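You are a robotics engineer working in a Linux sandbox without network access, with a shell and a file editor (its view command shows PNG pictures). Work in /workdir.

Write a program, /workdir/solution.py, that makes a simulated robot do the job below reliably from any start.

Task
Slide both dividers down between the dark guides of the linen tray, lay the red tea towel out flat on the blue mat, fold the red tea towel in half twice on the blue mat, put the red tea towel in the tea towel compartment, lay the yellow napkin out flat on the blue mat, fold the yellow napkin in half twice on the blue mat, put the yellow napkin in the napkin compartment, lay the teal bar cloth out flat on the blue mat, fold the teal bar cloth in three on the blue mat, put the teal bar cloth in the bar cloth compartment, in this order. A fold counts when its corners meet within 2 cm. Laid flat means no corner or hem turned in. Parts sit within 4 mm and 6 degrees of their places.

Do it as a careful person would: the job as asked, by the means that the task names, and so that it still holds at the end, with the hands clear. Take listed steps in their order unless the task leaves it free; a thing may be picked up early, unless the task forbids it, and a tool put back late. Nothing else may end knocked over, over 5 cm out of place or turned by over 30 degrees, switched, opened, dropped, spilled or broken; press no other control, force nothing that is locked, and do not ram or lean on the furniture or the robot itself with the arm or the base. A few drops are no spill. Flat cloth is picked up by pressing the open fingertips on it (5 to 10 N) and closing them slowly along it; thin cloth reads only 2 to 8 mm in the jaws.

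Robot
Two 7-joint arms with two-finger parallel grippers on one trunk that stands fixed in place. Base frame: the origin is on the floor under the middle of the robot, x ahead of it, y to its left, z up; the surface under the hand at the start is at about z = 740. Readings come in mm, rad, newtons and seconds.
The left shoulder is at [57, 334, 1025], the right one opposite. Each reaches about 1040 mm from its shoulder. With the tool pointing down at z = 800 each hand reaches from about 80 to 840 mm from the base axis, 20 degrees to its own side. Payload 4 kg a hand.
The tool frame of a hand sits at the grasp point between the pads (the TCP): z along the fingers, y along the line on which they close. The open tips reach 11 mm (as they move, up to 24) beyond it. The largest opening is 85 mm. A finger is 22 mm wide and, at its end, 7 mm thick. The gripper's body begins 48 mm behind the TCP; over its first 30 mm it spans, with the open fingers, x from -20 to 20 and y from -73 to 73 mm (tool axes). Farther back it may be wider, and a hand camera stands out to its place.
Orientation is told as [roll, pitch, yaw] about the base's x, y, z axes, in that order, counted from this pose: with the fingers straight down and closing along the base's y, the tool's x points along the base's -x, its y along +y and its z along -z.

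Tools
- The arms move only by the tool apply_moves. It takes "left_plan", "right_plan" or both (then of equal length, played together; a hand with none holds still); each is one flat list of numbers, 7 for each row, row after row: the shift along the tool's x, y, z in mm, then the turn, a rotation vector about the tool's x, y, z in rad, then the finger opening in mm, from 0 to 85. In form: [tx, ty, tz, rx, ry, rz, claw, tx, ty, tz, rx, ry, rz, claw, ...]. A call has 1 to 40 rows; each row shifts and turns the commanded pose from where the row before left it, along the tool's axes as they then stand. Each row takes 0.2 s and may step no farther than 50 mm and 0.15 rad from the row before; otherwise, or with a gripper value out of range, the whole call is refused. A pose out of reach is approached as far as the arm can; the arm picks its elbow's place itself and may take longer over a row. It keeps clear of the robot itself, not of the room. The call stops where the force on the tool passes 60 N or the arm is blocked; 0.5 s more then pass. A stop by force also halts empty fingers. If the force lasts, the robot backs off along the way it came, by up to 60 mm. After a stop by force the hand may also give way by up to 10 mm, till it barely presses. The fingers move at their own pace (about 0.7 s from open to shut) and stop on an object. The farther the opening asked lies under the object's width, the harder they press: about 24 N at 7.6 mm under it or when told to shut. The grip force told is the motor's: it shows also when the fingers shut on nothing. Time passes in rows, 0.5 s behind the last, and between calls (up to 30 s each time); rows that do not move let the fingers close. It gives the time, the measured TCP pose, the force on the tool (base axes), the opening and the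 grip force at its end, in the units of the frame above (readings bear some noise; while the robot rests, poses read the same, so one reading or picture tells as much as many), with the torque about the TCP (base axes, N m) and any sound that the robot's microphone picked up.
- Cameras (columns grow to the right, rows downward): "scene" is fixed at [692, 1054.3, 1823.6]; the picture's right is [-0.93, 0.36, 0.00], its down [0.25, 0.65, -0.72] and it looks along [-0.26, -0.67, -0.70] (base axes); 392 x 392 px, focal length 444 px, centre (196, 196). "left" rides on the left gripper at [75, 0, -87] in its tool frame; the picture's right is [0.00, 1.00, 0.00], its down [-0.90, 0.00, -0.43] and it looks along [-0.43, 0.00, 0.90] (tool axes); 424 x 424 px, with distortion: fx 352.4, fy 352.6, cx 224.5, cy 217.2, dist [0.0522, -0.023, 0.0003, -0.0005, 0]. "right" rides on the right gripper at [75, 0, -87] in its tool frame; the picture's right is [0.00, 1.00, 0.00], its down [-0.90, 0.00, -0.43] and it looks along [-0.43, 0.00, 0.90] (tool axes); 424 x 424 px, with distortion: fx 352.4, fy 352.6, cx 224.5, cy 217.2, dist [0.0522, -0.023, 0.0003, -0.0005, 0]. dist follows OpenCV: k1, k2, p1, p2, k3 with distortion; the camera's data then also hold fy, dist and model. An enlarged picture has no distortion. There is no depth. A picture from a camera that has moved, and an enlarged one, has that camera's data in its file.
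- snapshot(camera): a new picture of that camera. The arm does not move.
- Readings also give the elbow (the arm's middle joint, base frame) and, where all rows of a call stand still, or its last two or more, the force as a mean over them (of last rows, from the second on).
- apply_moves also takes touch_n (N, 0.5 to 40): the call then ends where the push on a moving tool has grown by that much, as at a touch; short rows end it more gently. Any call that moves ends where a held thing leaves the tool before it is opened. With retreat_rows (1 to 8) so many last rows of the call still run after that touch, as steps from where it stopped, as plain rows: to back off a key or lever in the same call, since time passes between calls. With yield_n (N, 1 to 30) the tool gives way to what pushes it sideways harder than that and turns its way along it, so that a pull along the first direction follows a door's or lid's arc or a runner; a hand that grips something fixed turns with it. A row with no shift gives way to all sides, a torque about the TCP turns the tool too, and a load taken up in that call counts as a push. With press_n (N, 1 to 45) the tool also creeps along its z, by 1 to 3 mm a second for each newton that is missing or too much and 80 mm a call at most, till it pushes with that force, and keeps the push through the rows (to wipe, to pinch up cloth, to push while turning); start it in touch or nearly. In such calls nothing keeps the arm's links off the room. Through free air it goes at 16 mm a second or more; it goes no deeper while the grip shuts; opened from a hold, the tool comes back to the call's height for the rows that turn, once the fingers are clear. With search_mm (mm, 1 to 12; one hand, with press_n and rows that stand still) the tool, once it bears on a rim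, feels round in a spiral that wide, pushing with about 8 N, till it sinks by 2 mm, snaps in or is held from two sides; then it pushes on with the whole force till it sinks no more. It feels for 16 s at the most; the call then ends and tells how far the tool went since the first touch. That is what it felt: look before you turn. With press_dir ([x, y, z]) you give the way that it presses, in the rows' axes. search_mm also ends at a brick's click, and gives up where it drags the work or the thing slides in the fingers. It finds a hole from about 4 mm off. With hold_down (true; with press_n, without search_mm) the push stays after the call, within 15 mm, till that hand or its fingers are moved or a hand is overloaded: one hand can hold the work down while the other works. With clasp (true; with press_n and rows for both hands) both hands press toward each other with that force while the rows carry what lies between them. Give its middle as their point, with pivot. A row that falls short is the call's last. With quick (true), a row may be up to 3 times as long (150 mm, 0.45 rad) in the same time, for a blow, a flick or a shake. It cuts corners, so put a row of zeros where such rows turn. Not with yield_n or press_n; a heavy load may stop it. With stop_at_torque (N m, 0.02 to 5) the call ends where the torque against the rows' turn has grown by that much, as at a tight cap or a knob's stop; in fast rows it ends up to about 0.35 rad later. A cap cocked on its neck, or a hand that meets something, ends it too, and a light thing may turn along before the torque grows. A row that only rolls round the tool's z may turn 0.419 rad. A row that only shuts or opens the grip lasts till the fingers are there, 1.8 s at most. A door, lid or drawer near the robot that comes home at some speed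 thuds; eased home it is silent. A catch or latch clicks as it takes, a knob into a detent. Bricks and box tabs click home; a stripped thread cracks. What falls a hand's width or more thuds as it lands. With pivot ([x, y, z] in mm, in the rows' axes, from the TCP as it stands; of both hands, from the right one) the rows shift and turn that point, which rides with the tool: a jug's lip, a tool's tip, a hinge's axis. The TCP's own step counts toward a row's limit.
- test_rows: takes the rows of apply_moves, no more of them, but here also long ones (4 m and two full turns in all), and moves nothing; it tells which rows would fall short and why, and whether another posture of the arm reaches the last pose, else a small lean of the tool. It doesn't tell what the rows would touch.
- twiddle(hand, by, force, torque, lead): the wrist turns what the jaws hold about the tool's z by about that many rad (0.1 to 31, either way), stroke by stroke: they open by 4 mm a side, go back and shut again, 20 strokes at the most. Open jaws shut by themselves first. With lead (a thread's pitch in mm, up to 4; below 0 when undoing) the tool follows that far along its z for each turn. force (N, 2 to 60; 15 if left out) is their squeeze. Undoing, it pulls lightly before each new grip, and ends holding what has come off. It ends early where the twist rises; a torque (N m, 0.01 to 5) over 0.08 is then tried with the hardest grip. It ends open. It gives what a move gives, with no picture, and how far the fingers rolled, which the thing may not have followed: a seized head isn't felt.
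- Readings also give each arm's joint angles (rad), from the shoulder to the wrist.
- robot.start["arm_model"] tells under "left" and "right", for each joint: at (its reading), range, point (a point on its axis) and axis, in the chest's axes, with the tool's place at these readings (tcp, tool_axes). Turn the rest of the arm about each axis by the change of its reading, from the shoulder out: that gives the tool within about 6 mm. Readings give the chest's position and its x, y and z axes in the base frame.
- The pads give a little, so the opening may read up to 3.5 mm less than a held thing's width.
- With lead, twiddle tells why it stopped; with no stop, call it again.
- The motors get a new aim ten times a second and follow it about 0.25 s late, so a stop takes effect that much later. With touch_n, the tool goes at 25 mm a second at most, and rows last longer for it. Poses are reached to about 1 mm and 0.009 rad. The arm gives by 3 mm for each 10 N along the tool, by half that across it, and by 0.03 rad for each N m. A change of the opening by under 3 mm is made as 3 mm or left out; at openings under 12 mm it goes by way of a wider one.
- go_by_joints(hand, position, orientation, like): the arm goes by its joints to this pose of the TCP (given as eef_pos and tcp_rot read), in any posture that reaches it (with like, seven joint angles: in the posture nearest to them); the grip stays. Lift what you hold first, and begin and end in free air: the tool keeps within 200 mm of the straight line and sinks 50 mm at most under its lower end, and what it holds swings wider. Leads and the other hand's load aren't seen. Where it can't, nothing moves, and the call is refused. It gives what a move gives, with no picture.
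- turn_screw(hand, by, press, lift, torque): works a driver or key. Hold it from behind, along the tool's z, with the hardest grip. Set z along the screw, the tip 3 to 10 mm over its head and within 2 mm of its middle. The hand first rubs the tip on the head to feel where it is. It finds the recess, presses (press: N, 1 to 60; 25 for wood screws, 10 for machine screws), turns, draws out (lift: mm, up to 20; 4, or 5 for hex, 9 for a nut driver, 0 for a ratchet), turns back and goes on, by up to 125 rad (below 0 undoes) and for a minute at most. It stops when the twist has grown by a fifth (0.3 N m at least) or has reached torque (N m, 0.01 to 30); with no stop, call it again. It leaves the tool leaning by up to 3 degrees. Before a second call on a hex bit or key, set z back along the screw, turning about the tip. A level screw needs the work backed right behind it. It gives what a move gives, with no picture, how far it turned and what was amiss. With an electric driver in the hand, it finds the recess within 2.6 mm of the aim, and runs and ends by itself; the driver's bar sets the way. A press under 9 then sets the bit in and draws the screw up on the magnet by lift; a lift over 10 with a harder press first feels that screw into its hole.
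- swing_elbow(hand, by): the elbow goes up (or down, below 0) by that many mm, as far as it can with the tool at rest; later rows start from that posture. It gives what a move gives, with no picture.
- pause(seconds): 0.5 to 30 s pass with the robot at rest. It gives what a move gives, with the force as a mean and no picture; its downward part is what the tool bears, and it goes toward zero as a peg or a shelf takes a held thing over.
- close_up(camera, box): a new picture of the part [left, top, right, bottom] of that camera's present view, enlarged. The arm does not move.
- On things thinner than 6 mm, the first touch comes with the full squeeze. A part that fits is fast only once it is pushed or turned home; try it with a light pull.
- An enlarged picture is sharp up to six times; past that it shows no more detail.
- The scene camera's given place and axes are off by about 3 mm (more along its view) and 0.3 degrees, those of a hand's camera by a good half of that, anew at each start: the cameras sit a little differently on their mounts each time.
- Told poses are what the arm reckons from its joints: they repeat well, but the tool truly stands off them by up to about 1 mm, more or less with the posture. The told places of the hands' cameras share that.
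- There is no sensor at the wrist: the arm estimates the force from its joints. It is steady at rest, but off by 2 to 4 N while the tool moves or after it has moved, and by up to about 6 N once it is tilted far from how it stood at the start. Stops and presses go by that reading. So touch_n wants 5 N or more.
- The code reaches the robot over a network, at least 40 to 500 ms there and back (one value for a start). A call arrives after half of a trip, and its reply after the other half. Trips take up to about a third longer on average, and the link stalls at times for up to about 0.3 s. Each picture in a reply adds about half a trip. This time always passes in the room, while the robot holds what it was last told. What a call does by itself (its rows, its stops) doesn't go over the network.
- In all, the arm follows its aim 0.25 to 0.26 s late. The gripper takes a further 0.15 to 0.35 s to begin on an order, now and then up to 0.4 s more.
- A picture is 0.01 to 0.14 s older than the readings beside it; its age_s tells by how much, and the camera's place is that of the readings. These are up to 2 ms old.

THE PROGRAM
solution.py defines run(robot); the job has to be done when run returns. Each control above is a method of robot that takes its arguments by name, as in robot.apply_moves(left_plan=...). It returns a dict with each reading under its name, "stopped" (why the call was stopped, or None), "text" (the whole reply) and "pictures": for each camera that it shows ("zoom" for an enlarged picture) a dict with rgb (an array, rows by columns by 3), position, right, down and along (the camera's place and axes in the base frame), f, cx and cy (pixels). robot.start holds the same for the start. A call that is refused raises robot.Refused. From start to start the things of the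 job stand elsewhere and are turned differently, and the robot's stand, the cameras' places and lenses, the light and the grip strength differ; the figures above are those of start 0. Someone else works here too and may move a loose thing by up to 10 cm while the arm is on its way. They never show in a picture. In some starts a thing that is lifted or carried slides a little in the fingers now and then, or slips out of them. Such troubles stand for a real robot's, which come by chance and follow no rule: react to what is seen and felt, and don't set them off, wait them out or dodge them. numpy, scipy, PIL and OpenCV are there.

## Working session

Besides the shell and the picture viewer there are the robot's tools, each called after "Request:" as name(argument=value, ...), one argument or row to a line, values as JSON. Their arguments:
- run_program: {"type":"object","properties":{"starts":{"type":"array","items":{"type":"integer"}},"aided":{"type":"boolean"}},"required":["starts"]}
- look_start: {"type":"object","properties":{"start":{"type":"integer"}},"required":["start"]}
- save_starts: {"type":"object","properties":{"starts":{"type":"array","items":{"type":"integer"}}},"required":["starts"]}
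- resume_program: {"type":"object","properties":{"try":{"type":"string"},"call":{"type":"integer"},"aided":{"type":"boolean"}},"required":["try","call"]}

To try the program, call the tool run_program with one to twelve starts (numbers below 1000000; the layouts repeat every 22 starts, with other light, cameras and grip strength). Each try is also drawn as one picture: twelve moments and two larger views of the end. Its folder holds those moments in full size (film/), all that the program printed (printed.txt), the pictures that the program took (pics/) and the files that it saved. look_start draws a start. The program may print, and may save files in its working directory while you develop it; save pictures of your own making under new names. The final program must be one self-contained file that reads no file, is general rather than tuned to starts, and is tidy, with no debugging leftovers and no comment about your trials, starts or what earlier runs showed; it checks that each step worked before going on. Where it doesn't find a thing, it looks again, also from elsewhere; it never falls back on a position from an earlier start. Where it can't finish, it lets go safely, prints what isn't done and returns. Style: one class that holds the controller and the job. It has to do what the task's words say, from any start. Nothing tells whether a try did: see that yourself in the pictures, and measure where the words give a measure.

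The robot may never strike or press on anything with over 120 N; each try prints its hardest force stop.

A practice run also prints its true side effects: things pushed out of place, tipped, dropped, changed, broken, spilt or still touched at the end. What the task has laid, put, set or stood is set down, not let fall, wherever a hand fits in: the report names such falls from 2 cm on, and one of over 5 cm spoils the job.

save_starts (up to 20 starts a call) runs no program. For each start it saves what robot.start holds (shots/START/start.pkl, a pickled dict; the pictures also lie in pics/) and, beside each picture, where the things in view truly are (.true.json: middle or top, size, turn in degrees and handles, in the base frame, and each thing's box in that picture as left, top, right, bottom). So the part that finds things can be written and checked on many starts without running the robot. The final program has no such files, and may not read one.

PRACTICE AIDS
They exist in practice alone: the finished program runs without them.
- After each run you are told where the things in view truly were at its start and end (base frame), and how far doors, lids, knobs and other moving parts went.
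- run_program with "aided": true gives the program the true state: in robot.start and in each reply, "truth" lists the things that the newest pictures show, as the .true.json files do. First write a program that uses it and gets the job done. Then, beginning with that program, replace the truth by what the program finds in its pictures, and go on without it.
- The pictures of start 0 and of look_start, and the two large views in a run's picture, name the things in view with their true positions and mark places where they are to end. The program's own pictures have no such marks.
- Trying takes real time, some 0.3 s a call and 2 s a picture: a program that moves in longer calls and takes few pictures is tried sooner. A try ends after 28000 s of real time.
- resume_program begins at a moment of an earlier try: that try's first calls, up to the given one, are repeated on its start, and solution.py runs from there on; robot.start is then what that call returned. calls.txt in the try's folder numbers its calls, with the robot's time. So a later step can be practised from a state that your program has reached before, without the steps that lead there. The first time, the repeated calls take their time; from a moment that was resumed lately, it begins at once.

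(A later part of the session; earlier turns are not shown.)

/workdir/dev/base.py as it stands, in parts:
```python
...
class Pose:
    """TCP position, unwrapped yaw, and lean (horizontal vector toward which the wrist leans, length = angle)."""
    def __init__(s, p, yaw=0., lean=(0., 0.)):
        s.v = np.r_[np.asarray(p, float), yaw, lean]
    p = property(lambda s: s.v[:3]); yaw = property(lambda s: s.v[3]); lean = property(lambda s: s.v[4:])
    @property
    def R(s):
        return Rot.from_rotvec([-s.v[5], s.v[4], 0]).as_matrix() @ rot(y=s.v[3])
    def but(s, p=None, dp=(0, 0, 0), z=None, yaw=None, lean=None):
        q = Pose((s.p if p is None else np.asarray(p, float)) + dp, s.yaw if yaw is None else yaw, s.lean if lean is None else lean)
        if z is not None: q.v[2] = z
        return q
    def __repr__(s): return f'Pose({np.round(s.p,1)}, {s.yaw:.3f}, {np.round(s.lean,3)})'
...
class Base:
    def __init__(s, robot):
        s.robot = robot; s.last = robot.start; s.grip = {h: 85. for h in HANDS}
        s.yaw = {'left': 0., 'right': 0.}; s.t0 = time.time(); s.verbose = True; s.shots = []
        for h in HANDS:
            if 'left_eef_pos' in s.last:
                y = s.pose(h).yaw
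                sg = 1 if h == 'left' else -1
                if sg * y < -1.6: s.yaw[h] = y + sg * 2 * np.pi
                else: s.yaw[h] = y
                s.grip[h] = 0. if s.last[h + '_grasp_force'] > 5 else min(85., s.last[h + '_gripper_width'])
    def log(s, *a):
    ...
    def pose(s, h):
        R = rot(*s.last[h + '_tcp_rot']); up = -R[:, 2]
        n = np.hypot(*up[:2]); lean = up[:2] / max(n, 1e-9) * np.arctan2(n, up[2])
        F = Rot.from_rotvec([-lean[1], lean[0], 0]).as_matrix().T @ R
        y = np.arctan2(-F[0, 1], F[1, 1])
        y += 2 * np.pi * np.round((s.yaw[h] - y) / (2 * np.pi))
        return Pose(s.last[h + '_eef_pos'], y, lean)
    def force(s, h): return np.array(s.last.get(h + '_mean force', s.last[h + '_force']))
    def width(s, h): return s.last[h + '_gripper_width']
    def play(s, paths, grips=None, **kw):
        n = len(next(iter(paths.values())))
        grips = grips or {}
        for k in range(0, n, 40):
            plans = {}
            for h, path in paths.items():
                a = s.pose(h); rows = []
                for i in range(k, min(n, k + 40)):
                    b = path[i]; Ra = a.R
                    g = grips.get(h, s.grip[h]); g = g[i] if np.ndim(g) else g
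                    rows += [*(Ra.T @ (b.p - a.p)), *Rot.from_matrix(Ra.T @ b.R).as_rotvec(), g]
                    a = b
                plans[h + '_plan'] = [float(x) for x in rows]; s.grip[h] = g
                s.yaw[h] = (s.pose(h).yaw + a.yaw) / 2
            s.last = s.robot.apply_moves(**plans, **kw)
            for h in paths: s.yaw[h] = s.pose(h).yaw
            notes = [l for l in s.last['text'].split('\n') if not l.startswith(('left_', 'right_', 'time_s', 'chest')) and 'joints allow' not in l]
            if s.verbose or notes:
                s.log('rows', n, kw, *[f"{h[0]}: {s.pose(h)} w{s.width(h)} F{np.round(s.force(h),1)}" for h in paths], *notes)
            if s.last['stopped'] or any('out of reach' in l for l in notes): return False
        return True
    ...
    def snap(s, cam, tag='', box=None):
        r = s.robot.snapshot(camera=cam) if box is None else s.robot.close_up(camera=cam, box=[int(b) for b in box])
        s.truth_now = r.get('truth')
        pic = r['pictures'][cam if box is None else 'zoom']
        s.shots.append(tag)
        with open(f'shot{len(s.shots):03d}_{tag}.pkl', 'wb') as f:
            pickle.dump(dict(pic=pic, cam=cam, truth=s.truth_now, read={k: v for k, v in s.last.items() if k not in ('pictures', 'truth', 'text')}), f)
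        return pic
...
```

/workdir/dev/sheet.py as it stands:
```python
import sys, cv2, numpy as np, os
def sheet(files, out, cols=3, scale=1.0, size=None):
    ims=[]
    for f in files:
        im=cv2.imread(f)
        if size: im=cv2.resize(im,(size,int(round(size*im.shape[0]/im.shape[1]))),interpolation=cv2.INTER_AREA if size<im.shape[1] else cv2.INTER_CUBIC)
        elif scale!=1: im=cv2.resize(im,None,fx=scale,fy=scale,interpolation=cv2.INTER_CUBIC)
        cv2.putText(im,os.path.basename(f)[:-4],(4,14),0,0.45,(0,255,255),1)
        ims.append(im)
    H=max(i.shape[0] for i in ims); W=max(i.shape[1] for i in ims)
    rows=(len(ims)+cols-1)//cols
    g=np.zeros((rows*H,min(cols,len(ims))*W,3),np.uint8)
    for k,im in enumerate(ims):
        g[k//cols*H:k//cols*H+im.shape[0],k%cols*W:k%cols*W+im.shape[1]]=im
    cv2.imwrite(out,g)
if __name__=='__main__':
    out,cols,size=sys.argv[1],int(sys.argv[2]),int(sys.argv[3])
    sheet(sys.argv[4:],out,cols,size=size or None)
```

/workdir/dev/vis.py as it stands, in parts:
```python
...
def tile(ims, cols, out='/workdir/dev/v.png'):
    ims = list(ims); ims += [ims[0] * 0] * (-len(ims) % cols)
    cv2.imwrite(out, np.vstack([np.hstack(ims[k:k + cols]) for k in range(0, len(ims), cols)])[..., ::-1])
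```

```bash
cd /workdir; d=$(ls -d runs/* | tail -1); echo $d; cut -c1-700 $d/log.txt; python3 dev/sheet.py dev/v.png 6 300 $(ls $d/pics/*.png | grep -v -e /000_ -e scene | tail -12)
```

```text
runs/006_start2
[  67.7     2] rows 5 {} l: Pose([440.7 149.7 900.4], 4.709, [0.    0.003]) w29.6 F[ 0.2 -0.7 -0.1] r: Pose([ 439.1 -150.5  900.5], -4.714, [0.005 0.004]) w30.0 F[-0.1  0.  -0.3]
[  67.7     5] outer 1.0 ['stopped', 'text', 'every row is in reach', 'truth', 'pictures'] every row is in reach
[  67.7     5] outer lean 0.4 ['stopped', 'text', 'every row is in reach', 'truth', 'pictures'] every row is in reach
[  67.7     6] far 0.9 ['stopped', 'text', 'left hand would fall short', 'truth', 'pictures'] left hand would fall short: row 23 (row 23: the arm would meet the other arm; short by 5.0 mm and 0.0 rad; another posture of the arm reaches the last pose)
[  67.7     6] far lean 0.4 ['stopped', 'text', 'every row is in reach', 'truth', 'pictures'] every row is in reach
[  67.7     8] one inner 1.3 ['stopped', 'text', 'every row is in reach', 'truth', 'pictures'] every row is in reach
[  67.7     8] one inner lean 0.4 ['stopped', 'text', 'every row is in reach', 'truth', 'pictures'] every row is in reach
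[  67.7     8] {'stopped': None, 'text': 'every row is in reach', 'every row is in reach': '', 'truth': [{'name': 'bamboo divider', 'centre': [711.0, -56.0, 766.0], 'size': [277.0, 6.0, 40.0], 'yaw': -65.0, 'tilt': 0, 'foot_top_z': [746.0, 786.0]}, {'name': 'bamboo divider', 'centre': [757.0, -36.0, 766.0], 'size': [277.0, 6.0, 40.0], 'yaw': -65.0, 'tilt': 0, 'foot_top_z': [746.0, 786.0]}, {'name': 'red tea towel', 'centre': [654.0, 419.0, 755.0], 'corners': [[525.0, 440.0, 744.0], [632.0, 301.0, 749.0], [770.0, 435.0, 741.0], [697.0, 520.0, 759.0]], 'top_z': 788.0, 'own_corners': [[726.0, 487.0, 741.0], [770.0, 435.0, 741.0], [736.0, 329.0, 741.0], [550.0, 465.0, 743.0]], 'lies_open': 0.25}
[  73.3    11] rows 6 {} l: Pose([549.   81.2 772.1], 4.445, [0.    0.001]) w29.6 F[-1.1  0.  -0.7] r: Pose([ 491.1 -125.8  771.8], -4.977, [-0.002 -0.001]) w30.0 F[-0.9  1.6 -0.9]
[  81.2    35] rows 3 {'press_n': 8} l: Pose([549.8  80.5 770.2], 4.444, [-0.006  0.004]) w6.3 F[-1.3  0.3  7.3] r: Pose([ 492.3 -124.2  769.6], -4.981, [-0.002 -0.007]) w4.1 F[-1.4  1.4  7.6]
[  84.6    47] rows 9 {} l: Pose([ 329.8  101.9 1015.6], 4.714, [-0.002 -0.004]) w5.9 F[-0.4 -1.3 -1.4] r: Pose([ 328.9  -81.8 1014.8], -4.717, [0.001 0.009]) w4.1 F[ 0.4  1.2 -1.6]
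[  86.8    53] rows 3 {} l: Pose([ 330.2  101.9 1015.1], 4.714, [ 0.    -0.006]) w5.9 F[-0.4 -1.2 -1.6] r: Pose([ 328.7  -81.9 1014.6], -4.712, [0.002 0.011]) w4.1 F[-0.7 -0.2 -1.2]
[  88.2    56] rows 3 {} l: Pose([ 330.1  107.4 1014.8], 4.714, [ 0.    -0.004]) w5.9 F[-0.6 -1.9 -0.8]
[  88.2    56] R [-0.68 -0.21 -1.18] 189.4 213.89667215569543
[  89.6    60] rows 3 {} l: Pose([ 330.3  113.8 1015.6], 4.714, [ 0.    -0.004]) w5.9 F[-0.4 -0.9 -0.3]
[  89.6    60] R [-0.74 -0.19 -1.25] 195.7 213.89667215569543
[  91.0    63] rows 3 {} l: Pose([ 330.1  119.4 1015.5], 4.714, [ 0.    -0.004]) w5.9 F[-0.9 -1.5 -0.5]
[  91.0    63] R [-0.74 -0.17 -1.29] 201.4 213.89667215569543
[  92.3    66] rows 3 {} l: Pose([ 329.5  125.2 1015.1], 4.714, [ 0.    -0.004]) w5.9 F[-0.4 -1.2  0.1]
[  92.3    66] R [-0.83  0.1  -1.19] 207.2 213.89667215569543
[  93.7    70] rows 3 {} l: Pose([ 330.4  130.9 1015.1], 4.714, [ 0.    -0.004]) w5.9 F[-0.9 -1.6 -0.9]
[  93.7    70] R [-0.73  0.24 -1.4 ] 212.8 213.89667215569543
[  95.0    73] rows 3 {} l: Pose([ 330.2  137.3 1015.5], 4.714, [ 0.    -0.004]) w5.9 F[-1.6 -2.9 -1. ]
[  95.0    73] R [-0.79  1.49 -1.48] 218.9 213.89667215569543
[  96.4    76] rows 3 {} l: Pose([ 330.1  142.3 1015.7], 4.714, [ 0.    -0.002]) w5.9 F[-0.3 -4.5 -0.5]
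[  96.4    76] R [-1.73  4.68 -1.91] 223.10000000000002 213.89667215569543
[  97.8    80] rows 3 {} l: Pose([ 329.9  147.2 1015.9], 4.714, [-0.     0.002]) w5.9 F[-1.9 -7.1 -0.5]
[  97.8    80] R [-0.65  6.23 -2.45] 227.1 213.89667215569543
[ 101.4    90] rows 10 {} l: Pose([569.4 120.9 769.8], 4.714, [ 0.002 -0.004]) w5.9 F[-3.  -2.2  4.6] r: Pose([ 571.6 -100.4  771.2], -4.709, [-0. -0.]) w4.1 F[-1.8  1.5  3.5]
[ 103.5    96] rows 1 {} l: Pose([569.4 120.8 770.4], 4.714, [ 0.    -0.004]) w35.1 F[-2.1 -0.3  0.2] r: Pose([ 571.6 -100.5  771.8], -4.709, [-0.     0.004]) w34.8 F[-0.9  0.2  0.9]
[ 107.0   100] rows 9 {} l: Pose([ 441.5  106.1 1109.5], 4.716, [ 0.    -0.003]) w85.1 F[-0.7 -0.7  0.3] r: Pose([ 439.3  -84.1 1109.5], -4.718, [0.    0.002]) w84.7 F[ 1.4 -0.6  0.2]
[ 107.0   102] [{'name': 'teal bar cloth', 'centre': [472.0, 8.0, 745.0], 'corners': [[349.0, 132.0, 745.0], [353.0, -117.0, 745.0], [595.0, -112.0, 745.0], [592.0, 128.0, 745.0]], 'top_z': 750.0, 'own_corners': [[592.0, 128.0, 745.0], [349.0, 132.0, 745.0], [353.0, -117.0, 745.0], [595.0, -112.0, 745.0]], 'lies_open': 1.0}]
```

View /workdir/dev/v.png

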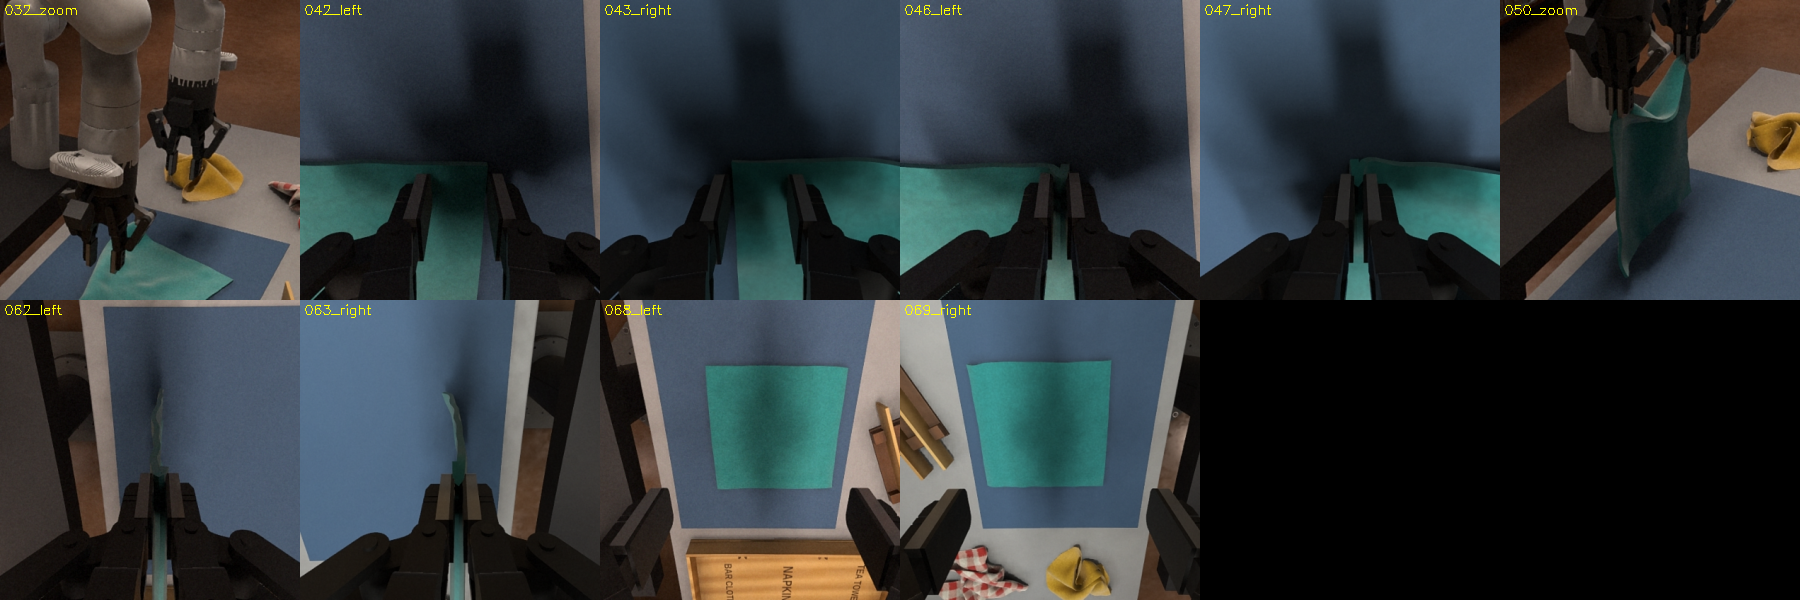

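```bash
cd /workdir
cat > dev/job.py <<'EOF'
"""Fit the dividers into the linen tray, then spread, fold and put away three cloths.

Lengths are in mm and angles in rad, in the base frame.  A pose is the vector
[x, y, z, yaw, lean_x, lean_y]: the TCP, the turn about the vertical (not wrapped, as the
wrist cannot pass its stop) and the horizontal way in which the wrist leans over.
"""
import itertools

import cv2
import numpy as np
from scipy import ndimage, optimize
from scipy.spatial.transform import Rotation

HANDS = ("left", "right")
SIDE = {"left": 1, "right": -1}
SHOULDER = {"left": np.array([58., 334., 1025.]), "right": np.array([58., -334., 1025.])}
ARM_REACH = 722.0           # shoulder to wrist, with a margin
WRIST_TO_TCP = 309.5
TIP = 24.0                  # shut fingertips beyond the TCP
DOWN = np.diag([-1., 1., -1.])
OUTWARD = 1.5 * np.pi       # yaw (times SIDE) with the camera on the hand's own side

MAT_SIZE = np.array([360., 480.])
MAT_TINT = np.array([-0.27, 0.245])
CLOTHS = {
    "red": dict(name="red tea towel", size=(340., 240.)),
    "yellow": dict(name="yellow napkin", size=(245., 245.)),
    "teal": dict(name="teal bar cloth", size=(245., 245.)),
}


class Stuck(Exception):
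    """A step could not be done."""


def unit(v):
    v = np.asarray(v, float)
    return v / np.linalg.norm(v)


def cross(a, b):
    return a[..., 0] * b[..., 1] - a[..., 1] * b[..., 0]


def heading(angle):
    return np.array([np.cos(angle), np.sin(angle)])


def bearing(v):
    return np.arctan2(v[1], v[0])


def wrapped(angle, period=2 * np.pi):
    return (angle + period / 2) % period - period / 2


def pose_at(xy, z, yaw, lean=(0., 0.)):
    return np.array([xy[0], xy[1], z, yaw, lean[0], lean[1]], float)


def at_height(pose, z):
    return pose_at(pose, z, pose[3], pose[4:])


def shifted(pose, by):
    return pose + np.r_[by, np.zeros(6 - len(by))]


def axes_of(pose):
    return (Rotation.from_rotvec([-pose[5], pose[4], 0]) * Rotation.from_rotvec([0, 0, pose[3]])).as_matrix() @ DOWN


def wrist_of(hand, pose):
    """The wrist's place as seen from the shoulder."""
    return pose[:3] - WRIST_TO_TCP * axes_of(pose)[:, 2] - SHOULDER[hand]


def wrist_room(hand, pose):
    """How far the hand may still turn before the last joint meets its stop."""
    turn = SIDE[hand] * (pose[3] - bearing(wrist_of(hand, pose)))
    return min(turn, 2 * np.pi - turn)


def in_reach(hand, pose, room=0.05):
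    return 200 < np.linalg.norm(wrist_of(hand, pose)) < ARM_REACH and wrist_room(hand, pose) > room


def project(pic, points):
    """Pixels of points in the base frame."""
    d = np.asarray(points, float) - pic["position"]
    depth = np.maximum(d @ pic["along"], 1.0)
    x, y = d @ pic["right"] / depth, d @ pic["down"] / depth
    if "dist" in pic:
        k1, k2, p1, p2, k3 = pic["dist"]
        r2 = np.minimum(x * x + y * y, 1.5)
        gain = 1 + r2 * (k1 + r2 * (k2 + r2 * k3))
        x, y = x * gain + 2 * p1 * x * y + p2 * (r2 + 2 * x * x), y * gain + p1 * (r2 + 2 * y * y) + 2 * p2 * x * y
    return np.stack([pic["cx"] + pic["f"] * x, pic["cy"] + pic.get("fy", pic["f"]) * y], -1)


def sample(pic, xy, z):
    """Tint and brightness at a 2-D array of places on a level, and where these are in view."""
    pixels = project(pic, np.dstack([xy, np.broadcast_to(z, xy.shape[:2])])).astype(np.float32) - 0.5
    seen = cv2.remap(pic["clear"], pixels, None, cv2.INTER_NEAREST) > 0
    return cv2.remap(pic["tint"], pixels, None, cv2.INTER_LINEAR), seen


def grid(middle, half, step=1.0):
    spans = [np.arange(m - h, m + h, step) for m, h in zip(middle, np.broadcast_to(half, 2))]
    return np.dstack(np.meshgrid(*spans, indexing="ij"))


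def tint_of(rgb):
    """Log red/green and log blue/green, counted from the table's grey, and log brightness."""
    level = np.log(cv2.GaussianBlur(rgb.astype(np.float32), (0, 0), 0.7) + 4)
    tint = level[..., [0, 2]] - level[..., 1:2]
    lit = tint[level[..., 1] > np.log(35)]
    grey = np.array([0.07, -0.06])
    for spread in (0.13, 0.06, 0.04):
        near = np.concatenate([t[np.abs(t - grey).max(1) < spread] for t in (lit, lit - MAT_TINT)])
        if len(near) > 500:
            grey = np.median(near, 0)
    return np.dstack([tint - grey, level[..., 1]]).astype(np.float32)


def colour_masks(tint, colour):
    """Where a colour may be, and where it surely is."""
    red, blue = tint[..., 0], tint[..., 1]
    if colour == "blue":
        near = np.abs(tint[..., :2] - MAT_TINT).max(-1)
        return near < 0.12, near < 0.05
    if colour == "teal":
        return (red < -0.2) & (blue < 0.02 - 0.25 * red) & (blue > -0.2), (red < -0.45) & (np.abs(blue) < 0.15)
    if colour == "yellow":
        return (blue < -0.2) & (red > 0.02) & (red < -0.75 * blue), (blue < -0.8) & (red < -0.4 * blue) & (red > 0)
    maybe = (blue > -0.16 - 0.15 * red) & (blue < -0.045 + 0.35 * np.maximum(red - 0.03, 0)) & (red > -0.02)
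    return maybe, (red > 0.6) & (blue > -0.25)


def patch_of(pic, colour, places, z):
    """The main patch of a colour on a grid of places (None without one), and the grid's seen part."""
    tint, seen = sample(pic, places, z)
    maybe, sure = colour_masks(tint, colour)
    kernel = np.ones((3, 3), np.uint8)
    maybe = cv2.morphologyEx((maybe & seen).astype(np.uint8), cv2.MORPH_OPEN, kernel)
    labels, count = ndimage.label(cv2.morphologyEx(maybe, cv2.MORPH_CLOSE, kernel))
    votes = np.bincount(labels[sure & seen], minlength=count + 2)[1:]
    cell = np.prod(places[1, 1] - places[0, 0])
    if votes.max() * cell < 300:
        return None, seen
    return ndimage.binary_fill_holes(labels == 1 + votes.argmax()), seen


def outline_of(mask, places):
    """A patch's outline, anticlockwise, at steps of 1 mm."""
    contour = max(cv2.findContours(mask.astype(np.uint8), cv2.RETR_EXTERNAL, cv2.CHAIN_APPROX_NONE)[0], key=len)[:, 0]
    points = ndimage.gaussian_filter1d(places[contour[:, 1], contour[:, 0]], 1.0, axis=0, mode="wrap")
    if cross(points, np.roll(points, -1, 0)).sum() < 0:
        points = points[::-1]
    points = np.vstack([points, points[:1]])
    run = np.r_[0, np.cumsum(np.linalg.norm(np.diff(points, axis=0), axis=1))]
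    steps = np.arange(0, run[-1], 1.0)
    return np.c_[np.interp(steps, run, points[:, 0]), np.interp(steps, run, points[:, 1])]


def corners_of(outline):
    """The outline's pointed places, each with its angle and the straight runs that leave it."""
    count = len(outline)
    before, after = outline - np.roll(outline, 10, 0), np.roll(outline, -10, 0) - outline
    turn = np.arctan2(cross(before, after), (before * after).sum(1))
    corners = []
    for index in np.flatnonzero((turn > 0.6) & (turn == ndimage.maximum_filter1d(turn, 21, mode="wrap"))):
        lines, runs = [], []
        for way in (1, -1):
            edge = outline[(index + way * np.arange(max(40, min(400, count // 2)))) % count]
            middle = edge[4:22].mean(0)
            along = np.linalg.svd(edge[4:22] - middle)[2][0]
            lines.append((middle, along * np.sign(along @ (edge[21] - edge[4]))))
            course = np.unwrap(bearing((edge[14:] - edge[4:-10]).T))
            kinks = np.flatnonzero(np.abs(course[10:] - course[:-10]) > 0.4)
            runs.append(kinks[0] + 19 if len(kinks) else len(edge))
        (first, ahead), (second, back) = lines
        angle = np.arctan2(cross(ahead, back), ahead @ back)
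        if not 0.3 < angle < 2.6:
            continue
        tip = first + ahead * cross(second - first, back) / cross(ahead, back)
        gap = np.linalg.norm(outline[(index + np.arange(-6, 7)) % count] - tip, axis=1).min()
        corners.append(dict(index=index, tip=tip if gap < 4 else outline[index], angle=angle, gap=gap,
                            ahead=ahead, back=back, inward=unit(ahead + back), runs=runs))
    return corners


def lifted(pic, xy, z, height):
    """The place at another height on the line of sight to a place."""
    eye = pic["position"]
    return eye[:2] + (xy - eye[:2]) * (eye[2] - height) / (eye[2] - z)


class LinenJob:
    def __init__(self, robot):
        self.robot = robot
        self.reading = robot.start
        self.yaw = {hand: 0.0 for hand in HANDS}
        self.grip = {hand: 85.0 for hand in HANDS}
        self.mount = {hand: np.zeros(6) for hand in HANDS}
        self.mat = np.array([440., 0.])
        self.mat_turn = 0.0
        self.level = 742.0
        self.random = np.random.default_rng(0)

    # ------------------------------------------------------------------ moving

    def pose(self, hand):
        axes = Rotation.from_euler("xyz", self.reading[hand + "_tcp_rot"]).as_matrix() @ DOWN
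        up = -axes[:, 2]
        sideways = np.hypot(*up[:2])
        lean = up[:2] / max(sideways, 1e-9) * np.arctan2(sideways, up[2])
        upright = Rotation.from_rotvec([-lean[1], lean[0], 0]).as_matrix().T @ axes
        yaw = self.yaw[hand] + wrapped(np.arctan2(-upright[0, 1], upright[1, 1]) - self.yaw[hand])
        return np.r_[self.reading[hand + "_eef_pos"], yaw, lean]

    def force(self, hand):
        return np.array(self.reading.get(hand + "_mean force", self.reading[hand + "_force"]))

    def width(self, hand):
        return self.reading[hand + "_gripper_width"]

    def plans(self, paths, grips):
        """Rows for paths of poses, and an opening for each pose."""
        plans = {}
        for hand, path in paths.items():
            rows, last = [], self.pose(hand)
            for pose, grip in zip(path, grips[hand]):
                axes = axes_of(last)
                rows += [*axes.T @ (pose[:3] - last[:3]), *Rotation.from_matrix(axes.T @ axes_of(pose)).as_rotvec(), grip]
                last = pose
            plans[hand + "_plan"] = [float(value) for value in rows]
        return plans

    def play(self, paths, grips=None, **options):
        """Play paths, one row a pose.  True if they were played to their end."""
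        count = len(next(iter(paths.values())))
        grips = {hand: np.broadcast_to((grips or {}).get(hand, self.grip[hand]), count) for hand in paths}
        for first in range(0, count, 40):
            part = {hand: np.array(path[first:first + 40]) for hand, path in paths.items()}
            openings = {hand: grips[hand][first:first + 40] for hand in paths}
            self.reading = self.robot.apply_moves(**self.plans(part, openings), **options)
            for hand, path in part.items():
                now = self.pose(hand)
                off = np.linalg.norm(path[:, :3] - now[:3], axis=1) + 100 * np.abs(wrapped(path[:, 3] - now[3]))
                self.yaw[hand], self.grip[hand] = path[off.argmin(), 3], openings[hand][-1]
            if self.reading["stopped"] or "out of reach" in self.reading["text"]:
                return False
        return True

    def rows(self, ways, step=46.0):
        """Straight, evenly paced paths through each hand's way points."""
        ways = {hand: np.vstack([self.pose(hand), way]) for hand, way in ways.items()}
        paths = {hand: [] for hand in ways}
        for leg in range(len(next(iter(ways.values()))) - 1):
            changes = [way[leg + 1] - way[leg] for way in ways.values()]
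            count = int(np.ceil(max(max(np.linalg.norm(c[:3]) / step, np.linalg.norm(c[3:]) / 0.13, 1) for c in changes)))
            for hand, way in ways.items():
                paths[hand] += list(np.linspace(way[leg], way[leg + 1], count + 1)[1:])
        return paths

    def move(self, ways, grip=None, step=46.0, **options):
        grips = None if grip is None else {hand: grip for hand in ways}
        return self.play(self.rows(ways, step), grips, **options)

    def can_move(self, ways):
        paths = {hand: np.atleast_2d(way) for hand, way in ways.items()}
        for hand, path in paths.items():
            halves = (np.vstack([self.pose(hand), path[:-1]]) + path) / 2
            paths[hand] = np.hstack([halves, path]).reshape(-1, 6)
        grips = {hand: [self.grip[hand]] * len(path) for hand, path in paths.items()}
        try:
            return "fall short" not in self.robot.test_rows(**self.plans(paths, grips))["text"]
        except self.robot.Refused:
            return False

    def set_fingers(self, hands, *openings, **options):
        self.play({hand: [self.pose(hand)] * len(openings) for hand in hands}, {hand: openings for hand in hands}, **options)

    def rest_pose(self, hand):
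        return pose_at((400, SIDE[hand] * 400), self.level + 340, SIDE[hand] * OUTWARD)

    def take_posture(self, hand):
        """Bring an arm to its own side, elbow up, with the wrist well clear of its stops."""
        pose = self.rest_pose(hand)
        self.reading = self.robot.go_by_joints(hand=hand, position=pose[:3].tolist(), orientation=[0., 0., wrapped(pose[3])],
                                               like=[-0.2, 0.2, 0., 1.55, 0., 1.4, -1.57])
        self.yaw[hand] = pose[3]

    # ------------------------------------------------------------------ seeing

    def develop(self, pic, camera):
        """A picture with its tints, its part that no finger hides, and its camera's true place."""
        pic = dict(pic, camera=camera, tint=tint_of(pic["rgb"]), clear=np.ones(pic["rgb"].shape[:2], np.uint8))
        pic["clear"][[0, -1]] = pic["clear"][:, [0, -1]] = 0
        if camera in HANDS:
            pose = self.pose(camera)
            for way in (1, -1):
                pad = self.width(camera) / 2 - 2
                finger = [(x, way * y, z) for x in (-14, 14) for y, z in ((pad, TIP), (pad + 16, TIP), (pad, -20), (pad + 45, -25))]
                pixels = project(pic, pose[:3] + np.array(finger) @ axes_of(pose).T)
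                cv2.fillConvexPoly(pic["clear"], cv2.convexHull(np.round(pixels).astype(np.int32)), 0)
            pic = self.remounted(pic, self.mount[camera])
        return pic

    @staticmethod
    def remounted(pic, error):
        axes = np.array([pic["right"], pic["down"], pic["along"]]).T
        right, down, along = (axes @ Rotation.from_rotvec(error[3:] / 1000).as_matrix()).T
        return dict(pic, position=pic["position"] + axes @ error[:3], right=right, down=down, along=along)

    def picture(self, camera):
        return self.develop(self.robot.snapshot(camera=camera)["pictures"][camera], camera)

    def view_pose(self, hand, middle, apart=95.0):
        """A pose high over a place from which the camera looks in from the hand's own side."""
        for height, lean in itertools.product((370, 340, 310), (0.0, 0.1, 0.2, 0.3)):
            pose = pose_at(middle + [0, SIDE[hand] * apart], self.level + height, SIDE[hand] * OUTWARD)
            pose[4:] = -lean * unit(wrist_of(hand, pose)[:2])
            if np.linalg.norm(wrist_of(hand, pose)) < ARM_REACH - 15:
                break
        return pose

    def mat_rim(self, pic, reach):
        """Points of the mat's rim in a picture, as lines of sight in the camera's axes, and their sides."""
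        sights, sides = [], []
        across = np.arange(-reach, reach + 0.1, 0.25)
        for side in range(4):
            out = heading(self.mat_turn + side * np.pi / 2)
            depth, length = MAT_SIZE[side % 2] / 2, MAT_SIZE[1 - side % 2] / 2
            feet = self.mat + depth * out + np.arange(10 - length, length - 9, 8)[:, None] * [-out[1], out[0]]
            tint, seen = sample(pic, feet[:, None] + across[:, None] * out, self.level)
            blue = tint[..., :2] @ MAT_TINT / (MAT_TINT @ MAT_TINT)
            odd = np.abs(cross(tint[..., :2], unit(MAT_TINT))).max(1)
            inner, outer = blue[:, :8].mean(1), blue[:, -8:].mean(1)
            good = seen.all(1) & (np.abs(inner - 1) < 0.2) & (np.abs(outer) < 0.2) & (odd < 0.08)
            share = (blue > (inner * 0.55 + outer * 0.45)[:, None]).mean(1)
            rim = feet[good] + (2 * share[good, None] - 1) * reach * out
            rays = np.c_[rim, np.full(len(rim), self.level)] - pic["position"]
            sights.append(rays @ np.array([pic["right"], pic["down"], pic["along"]]).T)
            sides += [side] * len(rim)
        return np.vstack(sights), np.array(sides, int)

    def fit_mat(self, pics):
        """Fit the mat's place and level, and how each hand's camera sits on its mount, to the mat's rim."""
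        for reach in (14, 5):
            rims = [self.mat_rim(self.remounted(pic, self.mount[pic["camera"]]), reach) for pic in pics]

            def misfit(x):
                errors = [(x[3] - self.level) / 10 * np.ones(1), x[4:] / np.tile([1.5] * 3 + [2.5] * 3, 2)]
                for pic, (sights, sides) in zip(pics, rims):
                    cam = self.remounted(pic, x[4:].reshape(2, 6)[HANDS.index(pic["camera"])])
                    rays = sights @ np.array([cam["right"], cam["down"], cam["along"]])
                    out = heading(x[2] / 1000 + sides * np.pi / 2).T
                    from_outside = out @ (cam["position"][:2] - x[:2]) > MAT_SIZE[sides % 2] / 2
                    drop = x[3] - 2 * from_outside - cam["position"][2]
                    points = cam["position"][:2] + rays[:, :2] * (drop / rays[:, 2])[:, None]
                    errors.append((((points - x[:2]) * out).sum(1) - MAT_SIZE[sides % 2] / 2) / 1.5)
                return np.concatenate(errors)

            if len(set(np.concatenate([sides for _, sides in rims]))) < 3:
                return False
            guess = np.r_[self.mat, self.mat_turn * 1000, self.level, self.mount["left"], self.mount["right"]]
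            x = optimize.least_squares(misfit, guess, loss="soft_l1").x
            self.mat, self.mat_turn, self.level = x[:2], x[2] / 1000, x[3]
            self.mount = dict(zip(HANDS, x[4:].reshape(2, 6)))
        return True

    def find_mat(self):
        """Find the mat, and use its rim to learn how the hands' cameras really sit."""
        places = grid((500, 0), (400, 800), 2.0)
        pics = [self.picture(camera) for camera in ("scene",) + HANDS]
        for _ in range(4):
            patches = [patch_of(pic, "blue", places, self.level)[0] for pic in pics]
            blue = np.any([np.zeros(places.shape[:2], bool)] + [p for p in patches if p is not None], 0)
            if blue.any():
                middle, size, turn = cv2.minAreaRect(places[blue].astype(np.float32))
                self.mat, self.mat_turn = np.array(middle), wrapped(np.radians(turn), np.pi / 2)
                if np.abs(np.sort(size) - MAT_SIZE).max() < 25:
                    break
            self.move({hand: self.view_pose(hand, self.mat) for hand in HANDS})
            pics = [self.picture(hand) for hand in HANDS]
        else:
            raise Stuck("the blue mat is not to be seen")
        pics = []
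        for x, y, height, yaw in ((130, 215, 130, 1.5), (40, 130, 310, 1.0), (-110, 225, 130, 0.5), (-40, 170, 310, 1.5)):
            poses = {hand: pose_at(self.mat + [x, SIDE[hand] * y], self.level + height, SIDE[hand] * yaw * np.pi) for hand in HANDS}
            poses = {hand: self.within_reach(hand, pose) for hand, pose in poses.items()}
            self.move(poses)
            pics += [self.picture(hand) for hand in HANDS]
        if not self.fit_mat(pics):
            raise Stuck("the rim of the blue mat is not to be seen")

    @staticmethod
    def within_reach(hand, pose):
        """The pose, leaning toward the shoulder as far as is needed to reach it."""
        inward = -unit(wrist_of(hand, pose)[:2])
        pose = pose.copy()
        while np.linalg.norm(wrist_of(hand, pose)) > ARM_REACH - 15 and np.linalg.norm(pose[4:]) < 0.8:
            pose[4:] += 0.03 * inward
        return pose

    def shape_in(self, pic, colour, middle, half=300):
        """A cloth's outline and corners in one picture, or None."""
        places = grid(middle, half)
        mask, seen = patch_of(pic, colour, places, self.level + 2)
        if mask is None:
            return None
        outline = outline_of(mask, places)
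        seen[[0, -1]] = seen[:, [0, -1]] = False
        hidden = ndimage.binary_dilation(~seen, iterations=4)
        return dict(pic=pic, outline=outline, corners=corners_of(outline), area=mask.sum(), middle=places[mask].mean(0),
                    whole=not (mask & hidden).any())

    def find_cloth(self, colour):
        """Roughly where a cloth lies: by the scene camera, else by looking the table over."""
        places = grid((560, 0), (360, 950), 3.0)

        def spotted(pic):
            mask = patch_of(pic, colour, places, self.level + 10)[0]
            return None if mask is None else places[mask].mean(0)

        middle = spotted(self.picture("scene"))
        for across, x in itertools.product((330, 60, -200, 560), (600, 380)):
            if middle is not None:
                return middle
            hand = "left" if self.mat[1] + across > 0 else "right"
            self.make_way(hand)
            self.move({hand: self.view_pose(hand, np.array([x, self.mat[1] + across]), 40)}, 85)
            middle = spotted(self.picture(hand))
        if middle is None:
            raise Stuck(f"the {CLOTHS[colour]['name']} is not to be seen")
        return middle

    def make_way(self, hand):
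        """Take the other hand out of the way of this one."""
        other = HANDS[1 - HANDS.index(hand)]
        now, rest = self.pose(other), self.rest_pose(other)
        rest[1] += SIDE[other] * max(0, SIDE[other] * self.mat[1])
        if np.linalg.norm(now[:3] - rest[:3]) > 30:
            self.move({other: [at_height(now, max(now[2], self.level + 130)), rest]})

    def look_at_mat(self, colour):
        """The cloth's shape from both hands' cameras, with a height for each corner that both show."""
        middle = self.mat
        for _ in range(3):
            self.move({hand: [at_height(self.pose(hand), max(self.pose(hand)[2], self.level + 90)), self.view_pose(hand, middle)]
                       for hand in HANDS}, 85)
            shapes = [self.shape_in(self.picture(hand), colour, middle) for hand in HANDS]
            shapes = sorted((s for s in shapes if s), key=lambda s: (not s["whole"], s["area"]))
            if not shapes:
                return None
            if shapes[0]["whole"]:
                break
            middle = shapes[0]["middle"]
        shape = shapes[0]
        heights = np.arange(-4, 45, 0.5)
        for corner in shape["corners"]:
            corner["height"] = None
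            for twin in shapes[-1]["corners"] if len(shapes) > 1 else []:
                ours, theirs = (np.array([lifted(s["pic"], c["tip"], self.level + 2, self.level + h) for h in heights])
                                for s, c in ((shape, corner), (shapes[1], twin)))
                apart = np.linalg.norm(ours - theirs, axis=1)
                if apart.min() < 5 and corner["inward"] @ twin["inward"] > 0.7:
                    corner.update(height=heights[apart.argmin()], tip=(ours + theirs)[apart.argmin()] / 2)
                    break
        return shape

    # ------------------------------------------------------------------ handling cloth

    def pinch(self, poses, opening=30.0):
        """Pinch the cloth at the given poses.  True if every hand has it."""
        lean = max(np.linalg.norm(pose[4:]) for pose in poses.values())
        touch = self.level + TIP * np.cos(lean) + 11 * np.sin(lean)
        if not self.move({hand: [at_height(pose, max(self.level + 200, min(self.pose(hand)[2], self.level + 300))), at_height(pose, touch + 60)]
                          for hand, pose in poses.items()}, opening):
            return False
        self.move({hand: at_height(pose, touch + 7) for hand, pose in poses.items()}, step=28)
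        self.set_fingers(poses, opening, 0, press_n=8)
        self.move({hand: shifted(self.pose(hand), [0, 0, 40]) for hand in poses})
        return all(self.width(hand) > 1.2 for hand in poses)

    def let_go(self, hands, opening=36.0):
        self.set_fingers(hands, opening)
        self.move({hand: shifted(self.pose(hand), [0, 0, 70]) for hand in hands})

    def drag_out(self, hand, grasp, colour):
        """Pinch one place, let the cloth hang from it and trail it out along the mat."""
        self.make_way(hand)
        if not self.pinch({hand: grasp}):
            self.let_go([hand])
            return False
        length = np.hypot(*CLOTHS[colour]["size"])
        yaw = SIDE[hand] * np.pi * (np.clip(np.round(SIDE[hand] * grasp[3] / np.pi), 1, 1))
        end = pose_at(self.mat - [0, SIDE[hand] * 0.42 * length], self.level + TIP + 8, yaw)
        top = shifted(end, [0, SIDE[hand] * length, length])
        up = self.within_reach(hand, at_height(self.pose(hand), self.level + 250))
        self.move({hand: [up, self.within_reach(hand, top)]})
        self.move({hand: self.within_reach(hand, end)}, step=40)
        self.let_go([hand])
        return True

    def single_grasp(self, hand, corner):
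        """A pose that pinches a corner with the fingers closing along its middle line, or None."""
        spot = corner["tip"] + 15 * corner["inward"]
        poses = [pose_at(spot, self.level + TIP, bearing(corner["inward"]) + np.pi / 2 + k * np.pi) for k in range(-4, 4)]
        pose = max(poses, key=lambda p: wrist_room(hand, p))
        for lean in (0, 0.1, -0.1, 0.2, -0.2, 0.3, -0.3, 0.4, -0.4):
            pose[4:] = lean * heading(pose[3])
            if in_reach(hand, at_height(pose, self.level + 200)):
                return pose
        return None

    def pair_grasp(self, first, second):
        """Poses that pinch two spots, closing across the line between them, and the yaws to lay with."""
        options = []
        for spots in ((first, second), (second, first)):
            line = spots[0] - spots[1]
            apart, turn = np.linalg.norm(line), wrapped(bearing(line) - np.pi / 2)
            for inner in itertools.product((0, 1), repeat=2):
                lean = np.clip(((115, 175, 240)[sum(inner)] - apart) / 170, 0, None)
                yaws = {hand: SIDE[hand] * (OUTWARD - np.pi * inside) for hand, inside in zip(HANDS, inner)}
                poses = {hand: pose_at(spot, self.level + TIP, yaws[hand] + turn, SIDE[hand] * lean * unit(line))
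                         for hand, spot in zip(HANDS, spots)}
                if lean < 0.35 and abs(turn) < 2.0 and all(in_reach(h, at_height(p, self.level + 200), -0.2) for h, p in poses.items()):
                    tight = sum(max(0, 0.3 - wrist_room(h, p)) for h, p in poses.items())
                    options.append((abs(turn) + 0.5 * sum(inner) + 2 * tight + lean, poses, yaws))
        return min(options, key=lambda option: option[0])[1:] if options else None

    def tension(self):
        line = unit(self.pose("left")[:2] - self.pose("right")[:2])
        return (self.force("right") - self.force("left"))[:2] @ line / 2

    def stretch(self, longest):
        """Part the hands till the cloth between them is just taut."""
        for _ in range(4):
            room = longest - (self.pose("left")[1] - self.pose("right")[1])
            if room < 5 or self.move({hand: shifted(self.pose(hand), [0, SIDE[hand] * room / 2]) for hand in HANDS}, step=5, touch_n=5):
                break
            if self.tension() > 3.5:
                break
        give = np.clip(self.tension(), 0, 14) * 0.5 + 1
        self.move({hand: shifted(self.pose(hand), [0, -SIDE[hand] * give]) for hand in HANDS})

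    def lay_by_two(self, colour, poses, yaws, body, known):
        """Lift the cloth by two spots, stretch it between them and trail it down on the mat."""
        if not self.pinch(poses):
            self.let_go(HANDS)
            return False
        long, short = CLOTHS[colour]["size"]
        line = poses["left"][:2] - poses["right"][:2]
        apart = np.linalg.norm(line)
        way = np.sign(cross(line, body - poses["right"][:2])) * -1
        depth = short if known and apart > (long + short) / 2 - 28 else long
        end = np.array([self.mat[0] - way * (min(depth, 330) / 2 - 14), self.mat[1] - np.clip(self.mat[1], -50, 50)])
        height = self.level + TIP + depth + 10
        top = end + [way * min(depth + 10, 300), 0]
        centre = (poses["left"][:2] + poses["right"][:2]) / 2
        turn = poses["left"][3] - yaws["left"]
        ways = {hand: [] for hand in HANDS}
        for share in np.linspace(0, 1, 5):
            across = heading(np.pi / 2 + turn * (1 - share))
            for hand in HANDS:
                spot = centre + share * (top - centre) + SIDE[hand] * across * (apart / 2 - 4)
                z = np.interp(share, (0, 0.75), (self.level + 200, height))
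                lean = SIDE[hand] * across * np.linalg.norm(poses[hand][4:])
                ways[hand].append(self.within_reach(hand, pose_at(spot, z, yaws[hand] + turn * (1 - share), lean)))
        self.move(ways)
        if not known:
            self.stretch(np.hypot(long, short) + 10)
            apart = self.pose("left")[1] - self.pose("right")[1]
        self.move({hand: pose_at(end + [0, SIDE[hand] * (apart / 2 + known)], self.level + TIP + 5, yaws[hand],
                                 (0, SIDE[hand] * np.linalg.norm(poses[hand][4:]) * (apart < 180))) for hand in HANDS}, step=35)
        self.let_go(HANDS)
        return True

    # ------------------------------------------------------------------ spreading

    @staticmethod
    def trueness(corner):
        """Log odds that a corner of the outline is one of the cloth's own, lying open."""
        height = 8 if corner.get("height") is None else corner["height"]
        return (2.0 - abs(corner["angle"] - np.pi / 2) / 0.15 - max(0, corner["gap"] - 2.5) / 2 - min(max(0, height - 4) / 4, 2)
                + 0.8 * np.log(min(min(corner["runs"]), 150) / 50))

    def is_flat(self, shape, colour):
        size = CLOTHS[colour]["size"]
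        good = [c for c in shape["corners"] if abs(c["angle"] - np.pi / 2) < 0.25 and min(c["runs"]) > 150]
        return len(good) == 4 and shape["area"] > 0.93 * size[0] * size[1]

    def fetch(self, colour):
        """Bring a cloth from wherever it lies onto the mat."""
        middle = self.find_cloth(colour)
        hand = "left" if middle[1] > -100 else "right"
        self.make_way(hand)
        self.move({hand: self.view_pose(hand, middle, 20)}, 85)
        shape = self.shape_in(self.picture(hand), colour, middle)
        if shape is None:
            return
        for corner in sorted(shape["corners"], key=self.trueness, reverse=True):
            grasp = self.single_grasp(hand, corner)
            if grasp is not None:
                self.drag_out(hand, grasp, colour)
                return

    def open_further(self, shape, colour):
        """Lay the cloth down anew by the two places that promise most."""
        corners, outline = shape["corners"], shape["outline"]
        options = []
        for first, second in itertools.permutations(corners, 2):
            line = second["tip"] - first["tip"]
            apart = np.linalg.norm(line)
            along = (second["index"] - first["index"]) % len(outline)
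            if apart < 110 or along > len(outline) / 2 + 1:
                continue
            between = outline[(first["index"] + np.arange(along)) % len(outline)]
            bow = np.abs(cross(unit(line), between - first["tip"])).max()
            smooth = first["runs"][0] > along - 25 or second["runs"][1] > along - 25
            odds = [self.trueness(first), self.trueness(second)]
            whole = min(abs(along - side) for side in CLOTHS[colour]["size"]) < 12
            known = bool(bow < 8 and whole and min(odds) > 0)
            score = max(odds) + 0.6 * max(min(odds), -3) + 1.5 * smooth + 2 * (smooth and whole) + apart / 120 + self.random.normal(0, 0.3)
            if bow < 12:
                inward = np.array([-line[1], line[0]]) / apart
                spots = first["tip"] + 14 * (unit(line) + inward), second["tip"] + 14 * (inward - unit(line))
                spots = [s if c["angle"] > 1.3 else c["tip"] + 22 * c["inward"] for s, c in zip(spots, (first, second))]
            else:
                spots = [c["tip"] + 17 * c["inward"] for c in (first, second)]
            options.append((score, spots, known))
        for score, spots, known in sorted(options, key=lambda option: -option[0]):
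            grasp = self.pair_grasp(*spots)
            if grasp:
                return self.lay_by_two(colour, *grasp, shape["middle"], known)
        hand = "left" if self.mat[1] > 0 else "right"
        for corner in sorted(corners, key=self.trueness, reverse=True):
            grasp = self.single_grasp(hand, corner)
            if grasp is not None:
                return self.drag_out(hand, grasp, colour)

    def spread(self, colour, tries=10):
        self.fetch(colour)
        for _ in range(tries):
            shape = self.look_at_mat(colour)
            if shape is None:
                self.fetch(colour)
            elif self.is_flat(shape, colour):
                return shape
            else:
                self.open_further(shape, colour)
        raise Stuck(f"the {CLOTHS[colour]['name']} does not lie flat")
EOF
cat > dev/dbg.py <<'EOF'
"""Logging wrapper around the job class (development only)."""
import os, time, pickle, traceback, functools
import numpy as np
import job
from job import *
np.set_printoptions(precision=2, suppress=True, linewidth=200)
def short(v):
    if isinstance(v, dict):
        if 'outline' in v: return f"<shape area {v['area']} whole {v['whole']} mid {np.round(v['middle'])}>"
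        if 'rgb' in v: return '<pic>'
        return '{' + ', '.join(f'{k}: {short(x)}' for k, x in v.items()) + '}'
    if isinstance(v, (list, tuple)): return '[' + ', '.join(short(x) for x in v[:8]) + ']'
    if isinstance(v, (float, np.floating)): return f'{v:.2f}'
    return str(v)
class Spy:
    def __init__(s, robot, owner): s._r = robot; s._o = owner; s.start = robot.start; s.Refused = robot.Refused; s.calls = 0
    def __getattr__(s, name):
        f = getattr(s._r, name)
        def call(**kw):
            s.calls += 1
            try: r = f(**kw)
            except s.Refused as e:
                s._o.log('REFUSED', name, e); raise
            if r.get('pictures') and r.get('truth'): s._o.truth = r['truth']
            if name not in ('snapshot', 'close_up'):
                notes = [l[:170] for l in r['text'].split('\n') if not l.startswith(('left_', 'right_', 'time_s', 'chest', 'every row')) and 'joints allow' not in l]
                n = max([len(kw.get(h + '_plan', [])) // 7 for h in HANDS])
                hs = [h for h in HANDS if h + '_plan' in kw or kw.get('hand') == h]
                st = [f"{h[0]}{np.round(r[h + '_eef_pos']).astype(int)} w{r[h + '_gripper_width']} F{np.round(r[h + '_force'], 1)}" for h in hs if h + '_eef_pos' in r]
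                if 'time_s' in r: s._o.now = r['time_s']
                s._o.log('    .', name[:5], n, {k: v for k, v in kw.items() if k in ('touch_n', 'press_n', 'quick', 'yield_n', 'search_mm')} or '', *st, *notes)
            return r
        return call
TRACE = 'find_mat fetch drag_out lay_by_two stretch pinch look_at_mat spread open_further find_cloth is_flat'.split()
class Debug(LinenJob):
    def __init__(s, robot):
        s.t0 = time.time(); s.now = 0; s.truth = robot.start.get('truth'); s.nshot = 0; s.depth = 0; s.stack = []
        super().__init__(Spy(robot, s))
        for name in dir(LinenJob):
            if name in TRACE: setattr(s, name, s.traced(name, getattr(s, name)))
    def traced(s, name, f):
        def g(*a, **k):
            s.log('>', name, *[short(x) for x in a]); s.stack.append(name)
            try: r = f(*a, **k)
            finally: s.stack.pop()
            if name == 'look_at_mat' and r:
                s.log('  T', s.true(a[0], True))
                with open(f'look{s.nshot:03d}.pkl', 'wb') as fh: pickle.dump(dict(colour=a[0], shape={k: v for k, v in r.items() if k != 'pic'}, truth=s.true(a[0]), level=s.level, mat=s.mat, shots=(s.nshot - 1, s.nshot)), fh)
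            if r is not None: s.log('<', name, short(r))
            return r
        return g
    def true(s, name, brief=False):
        r = [t for t in s.truth or [] if name in t['name']]
        if not r: return None
        return (r[0].get('lies_open'), r[0].get('top_z'), np.array(r[0]['own_corners']).astype(int).tolist()) if brief else r[0]
    def log(s, *a):
        with open('log.txt', 'a') as f: print(f"[{getattr(getattr(s, 'robot', None), 'calls', 0):3d} {s.now:5.0f} {time.time() - s.t0:4.0f}]", *a, file=f)
    def develop(s, pic, camera):
        out = super().develop(pic, camera); s.nshot += 1
        with open(f"shot{s.nshot:03d}_{s.stack[-1] if s.stack else ''}.pkl", 'wb') as f:
            pickle.dump(dict(pic={k: v for k, v in out.items() if k != 'tint'}, truth=s.truth, level=s.level, mat=s.mat, pose={h: s.pose(h) for h in HANDS}), f)
        return out
def start_number(): return int(os.getcwd().split('start')[-1].split('_')[0])
def guarded(c, f):
    try: f()
    except Exception as e:
        c.log('EXC', traceback.format_exc()); print('EXC', repr(e))
EOF
cat > solution.py <<'EOF'
import sys; sys.path.insert(0, '/workdir/dev')
from dbg import *
def run(robot):
    c = Debug(robot)
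    def go():
        for h in HANDS: c.take_posture(h)
        c.find_mat(); c.log('MAT', c.mat, c.mat_turn, c.level, c.mount, np.array([t for t in robot.start['truth'] if 'tea towel comp' in t['name']][0]['top']) + [-236, 420, -6])
        c.spread(['red', 'yellow', 'teal'][start_number() % 3], 4)
    guarded(c, go)
EOF
```

```text
(no output)
```

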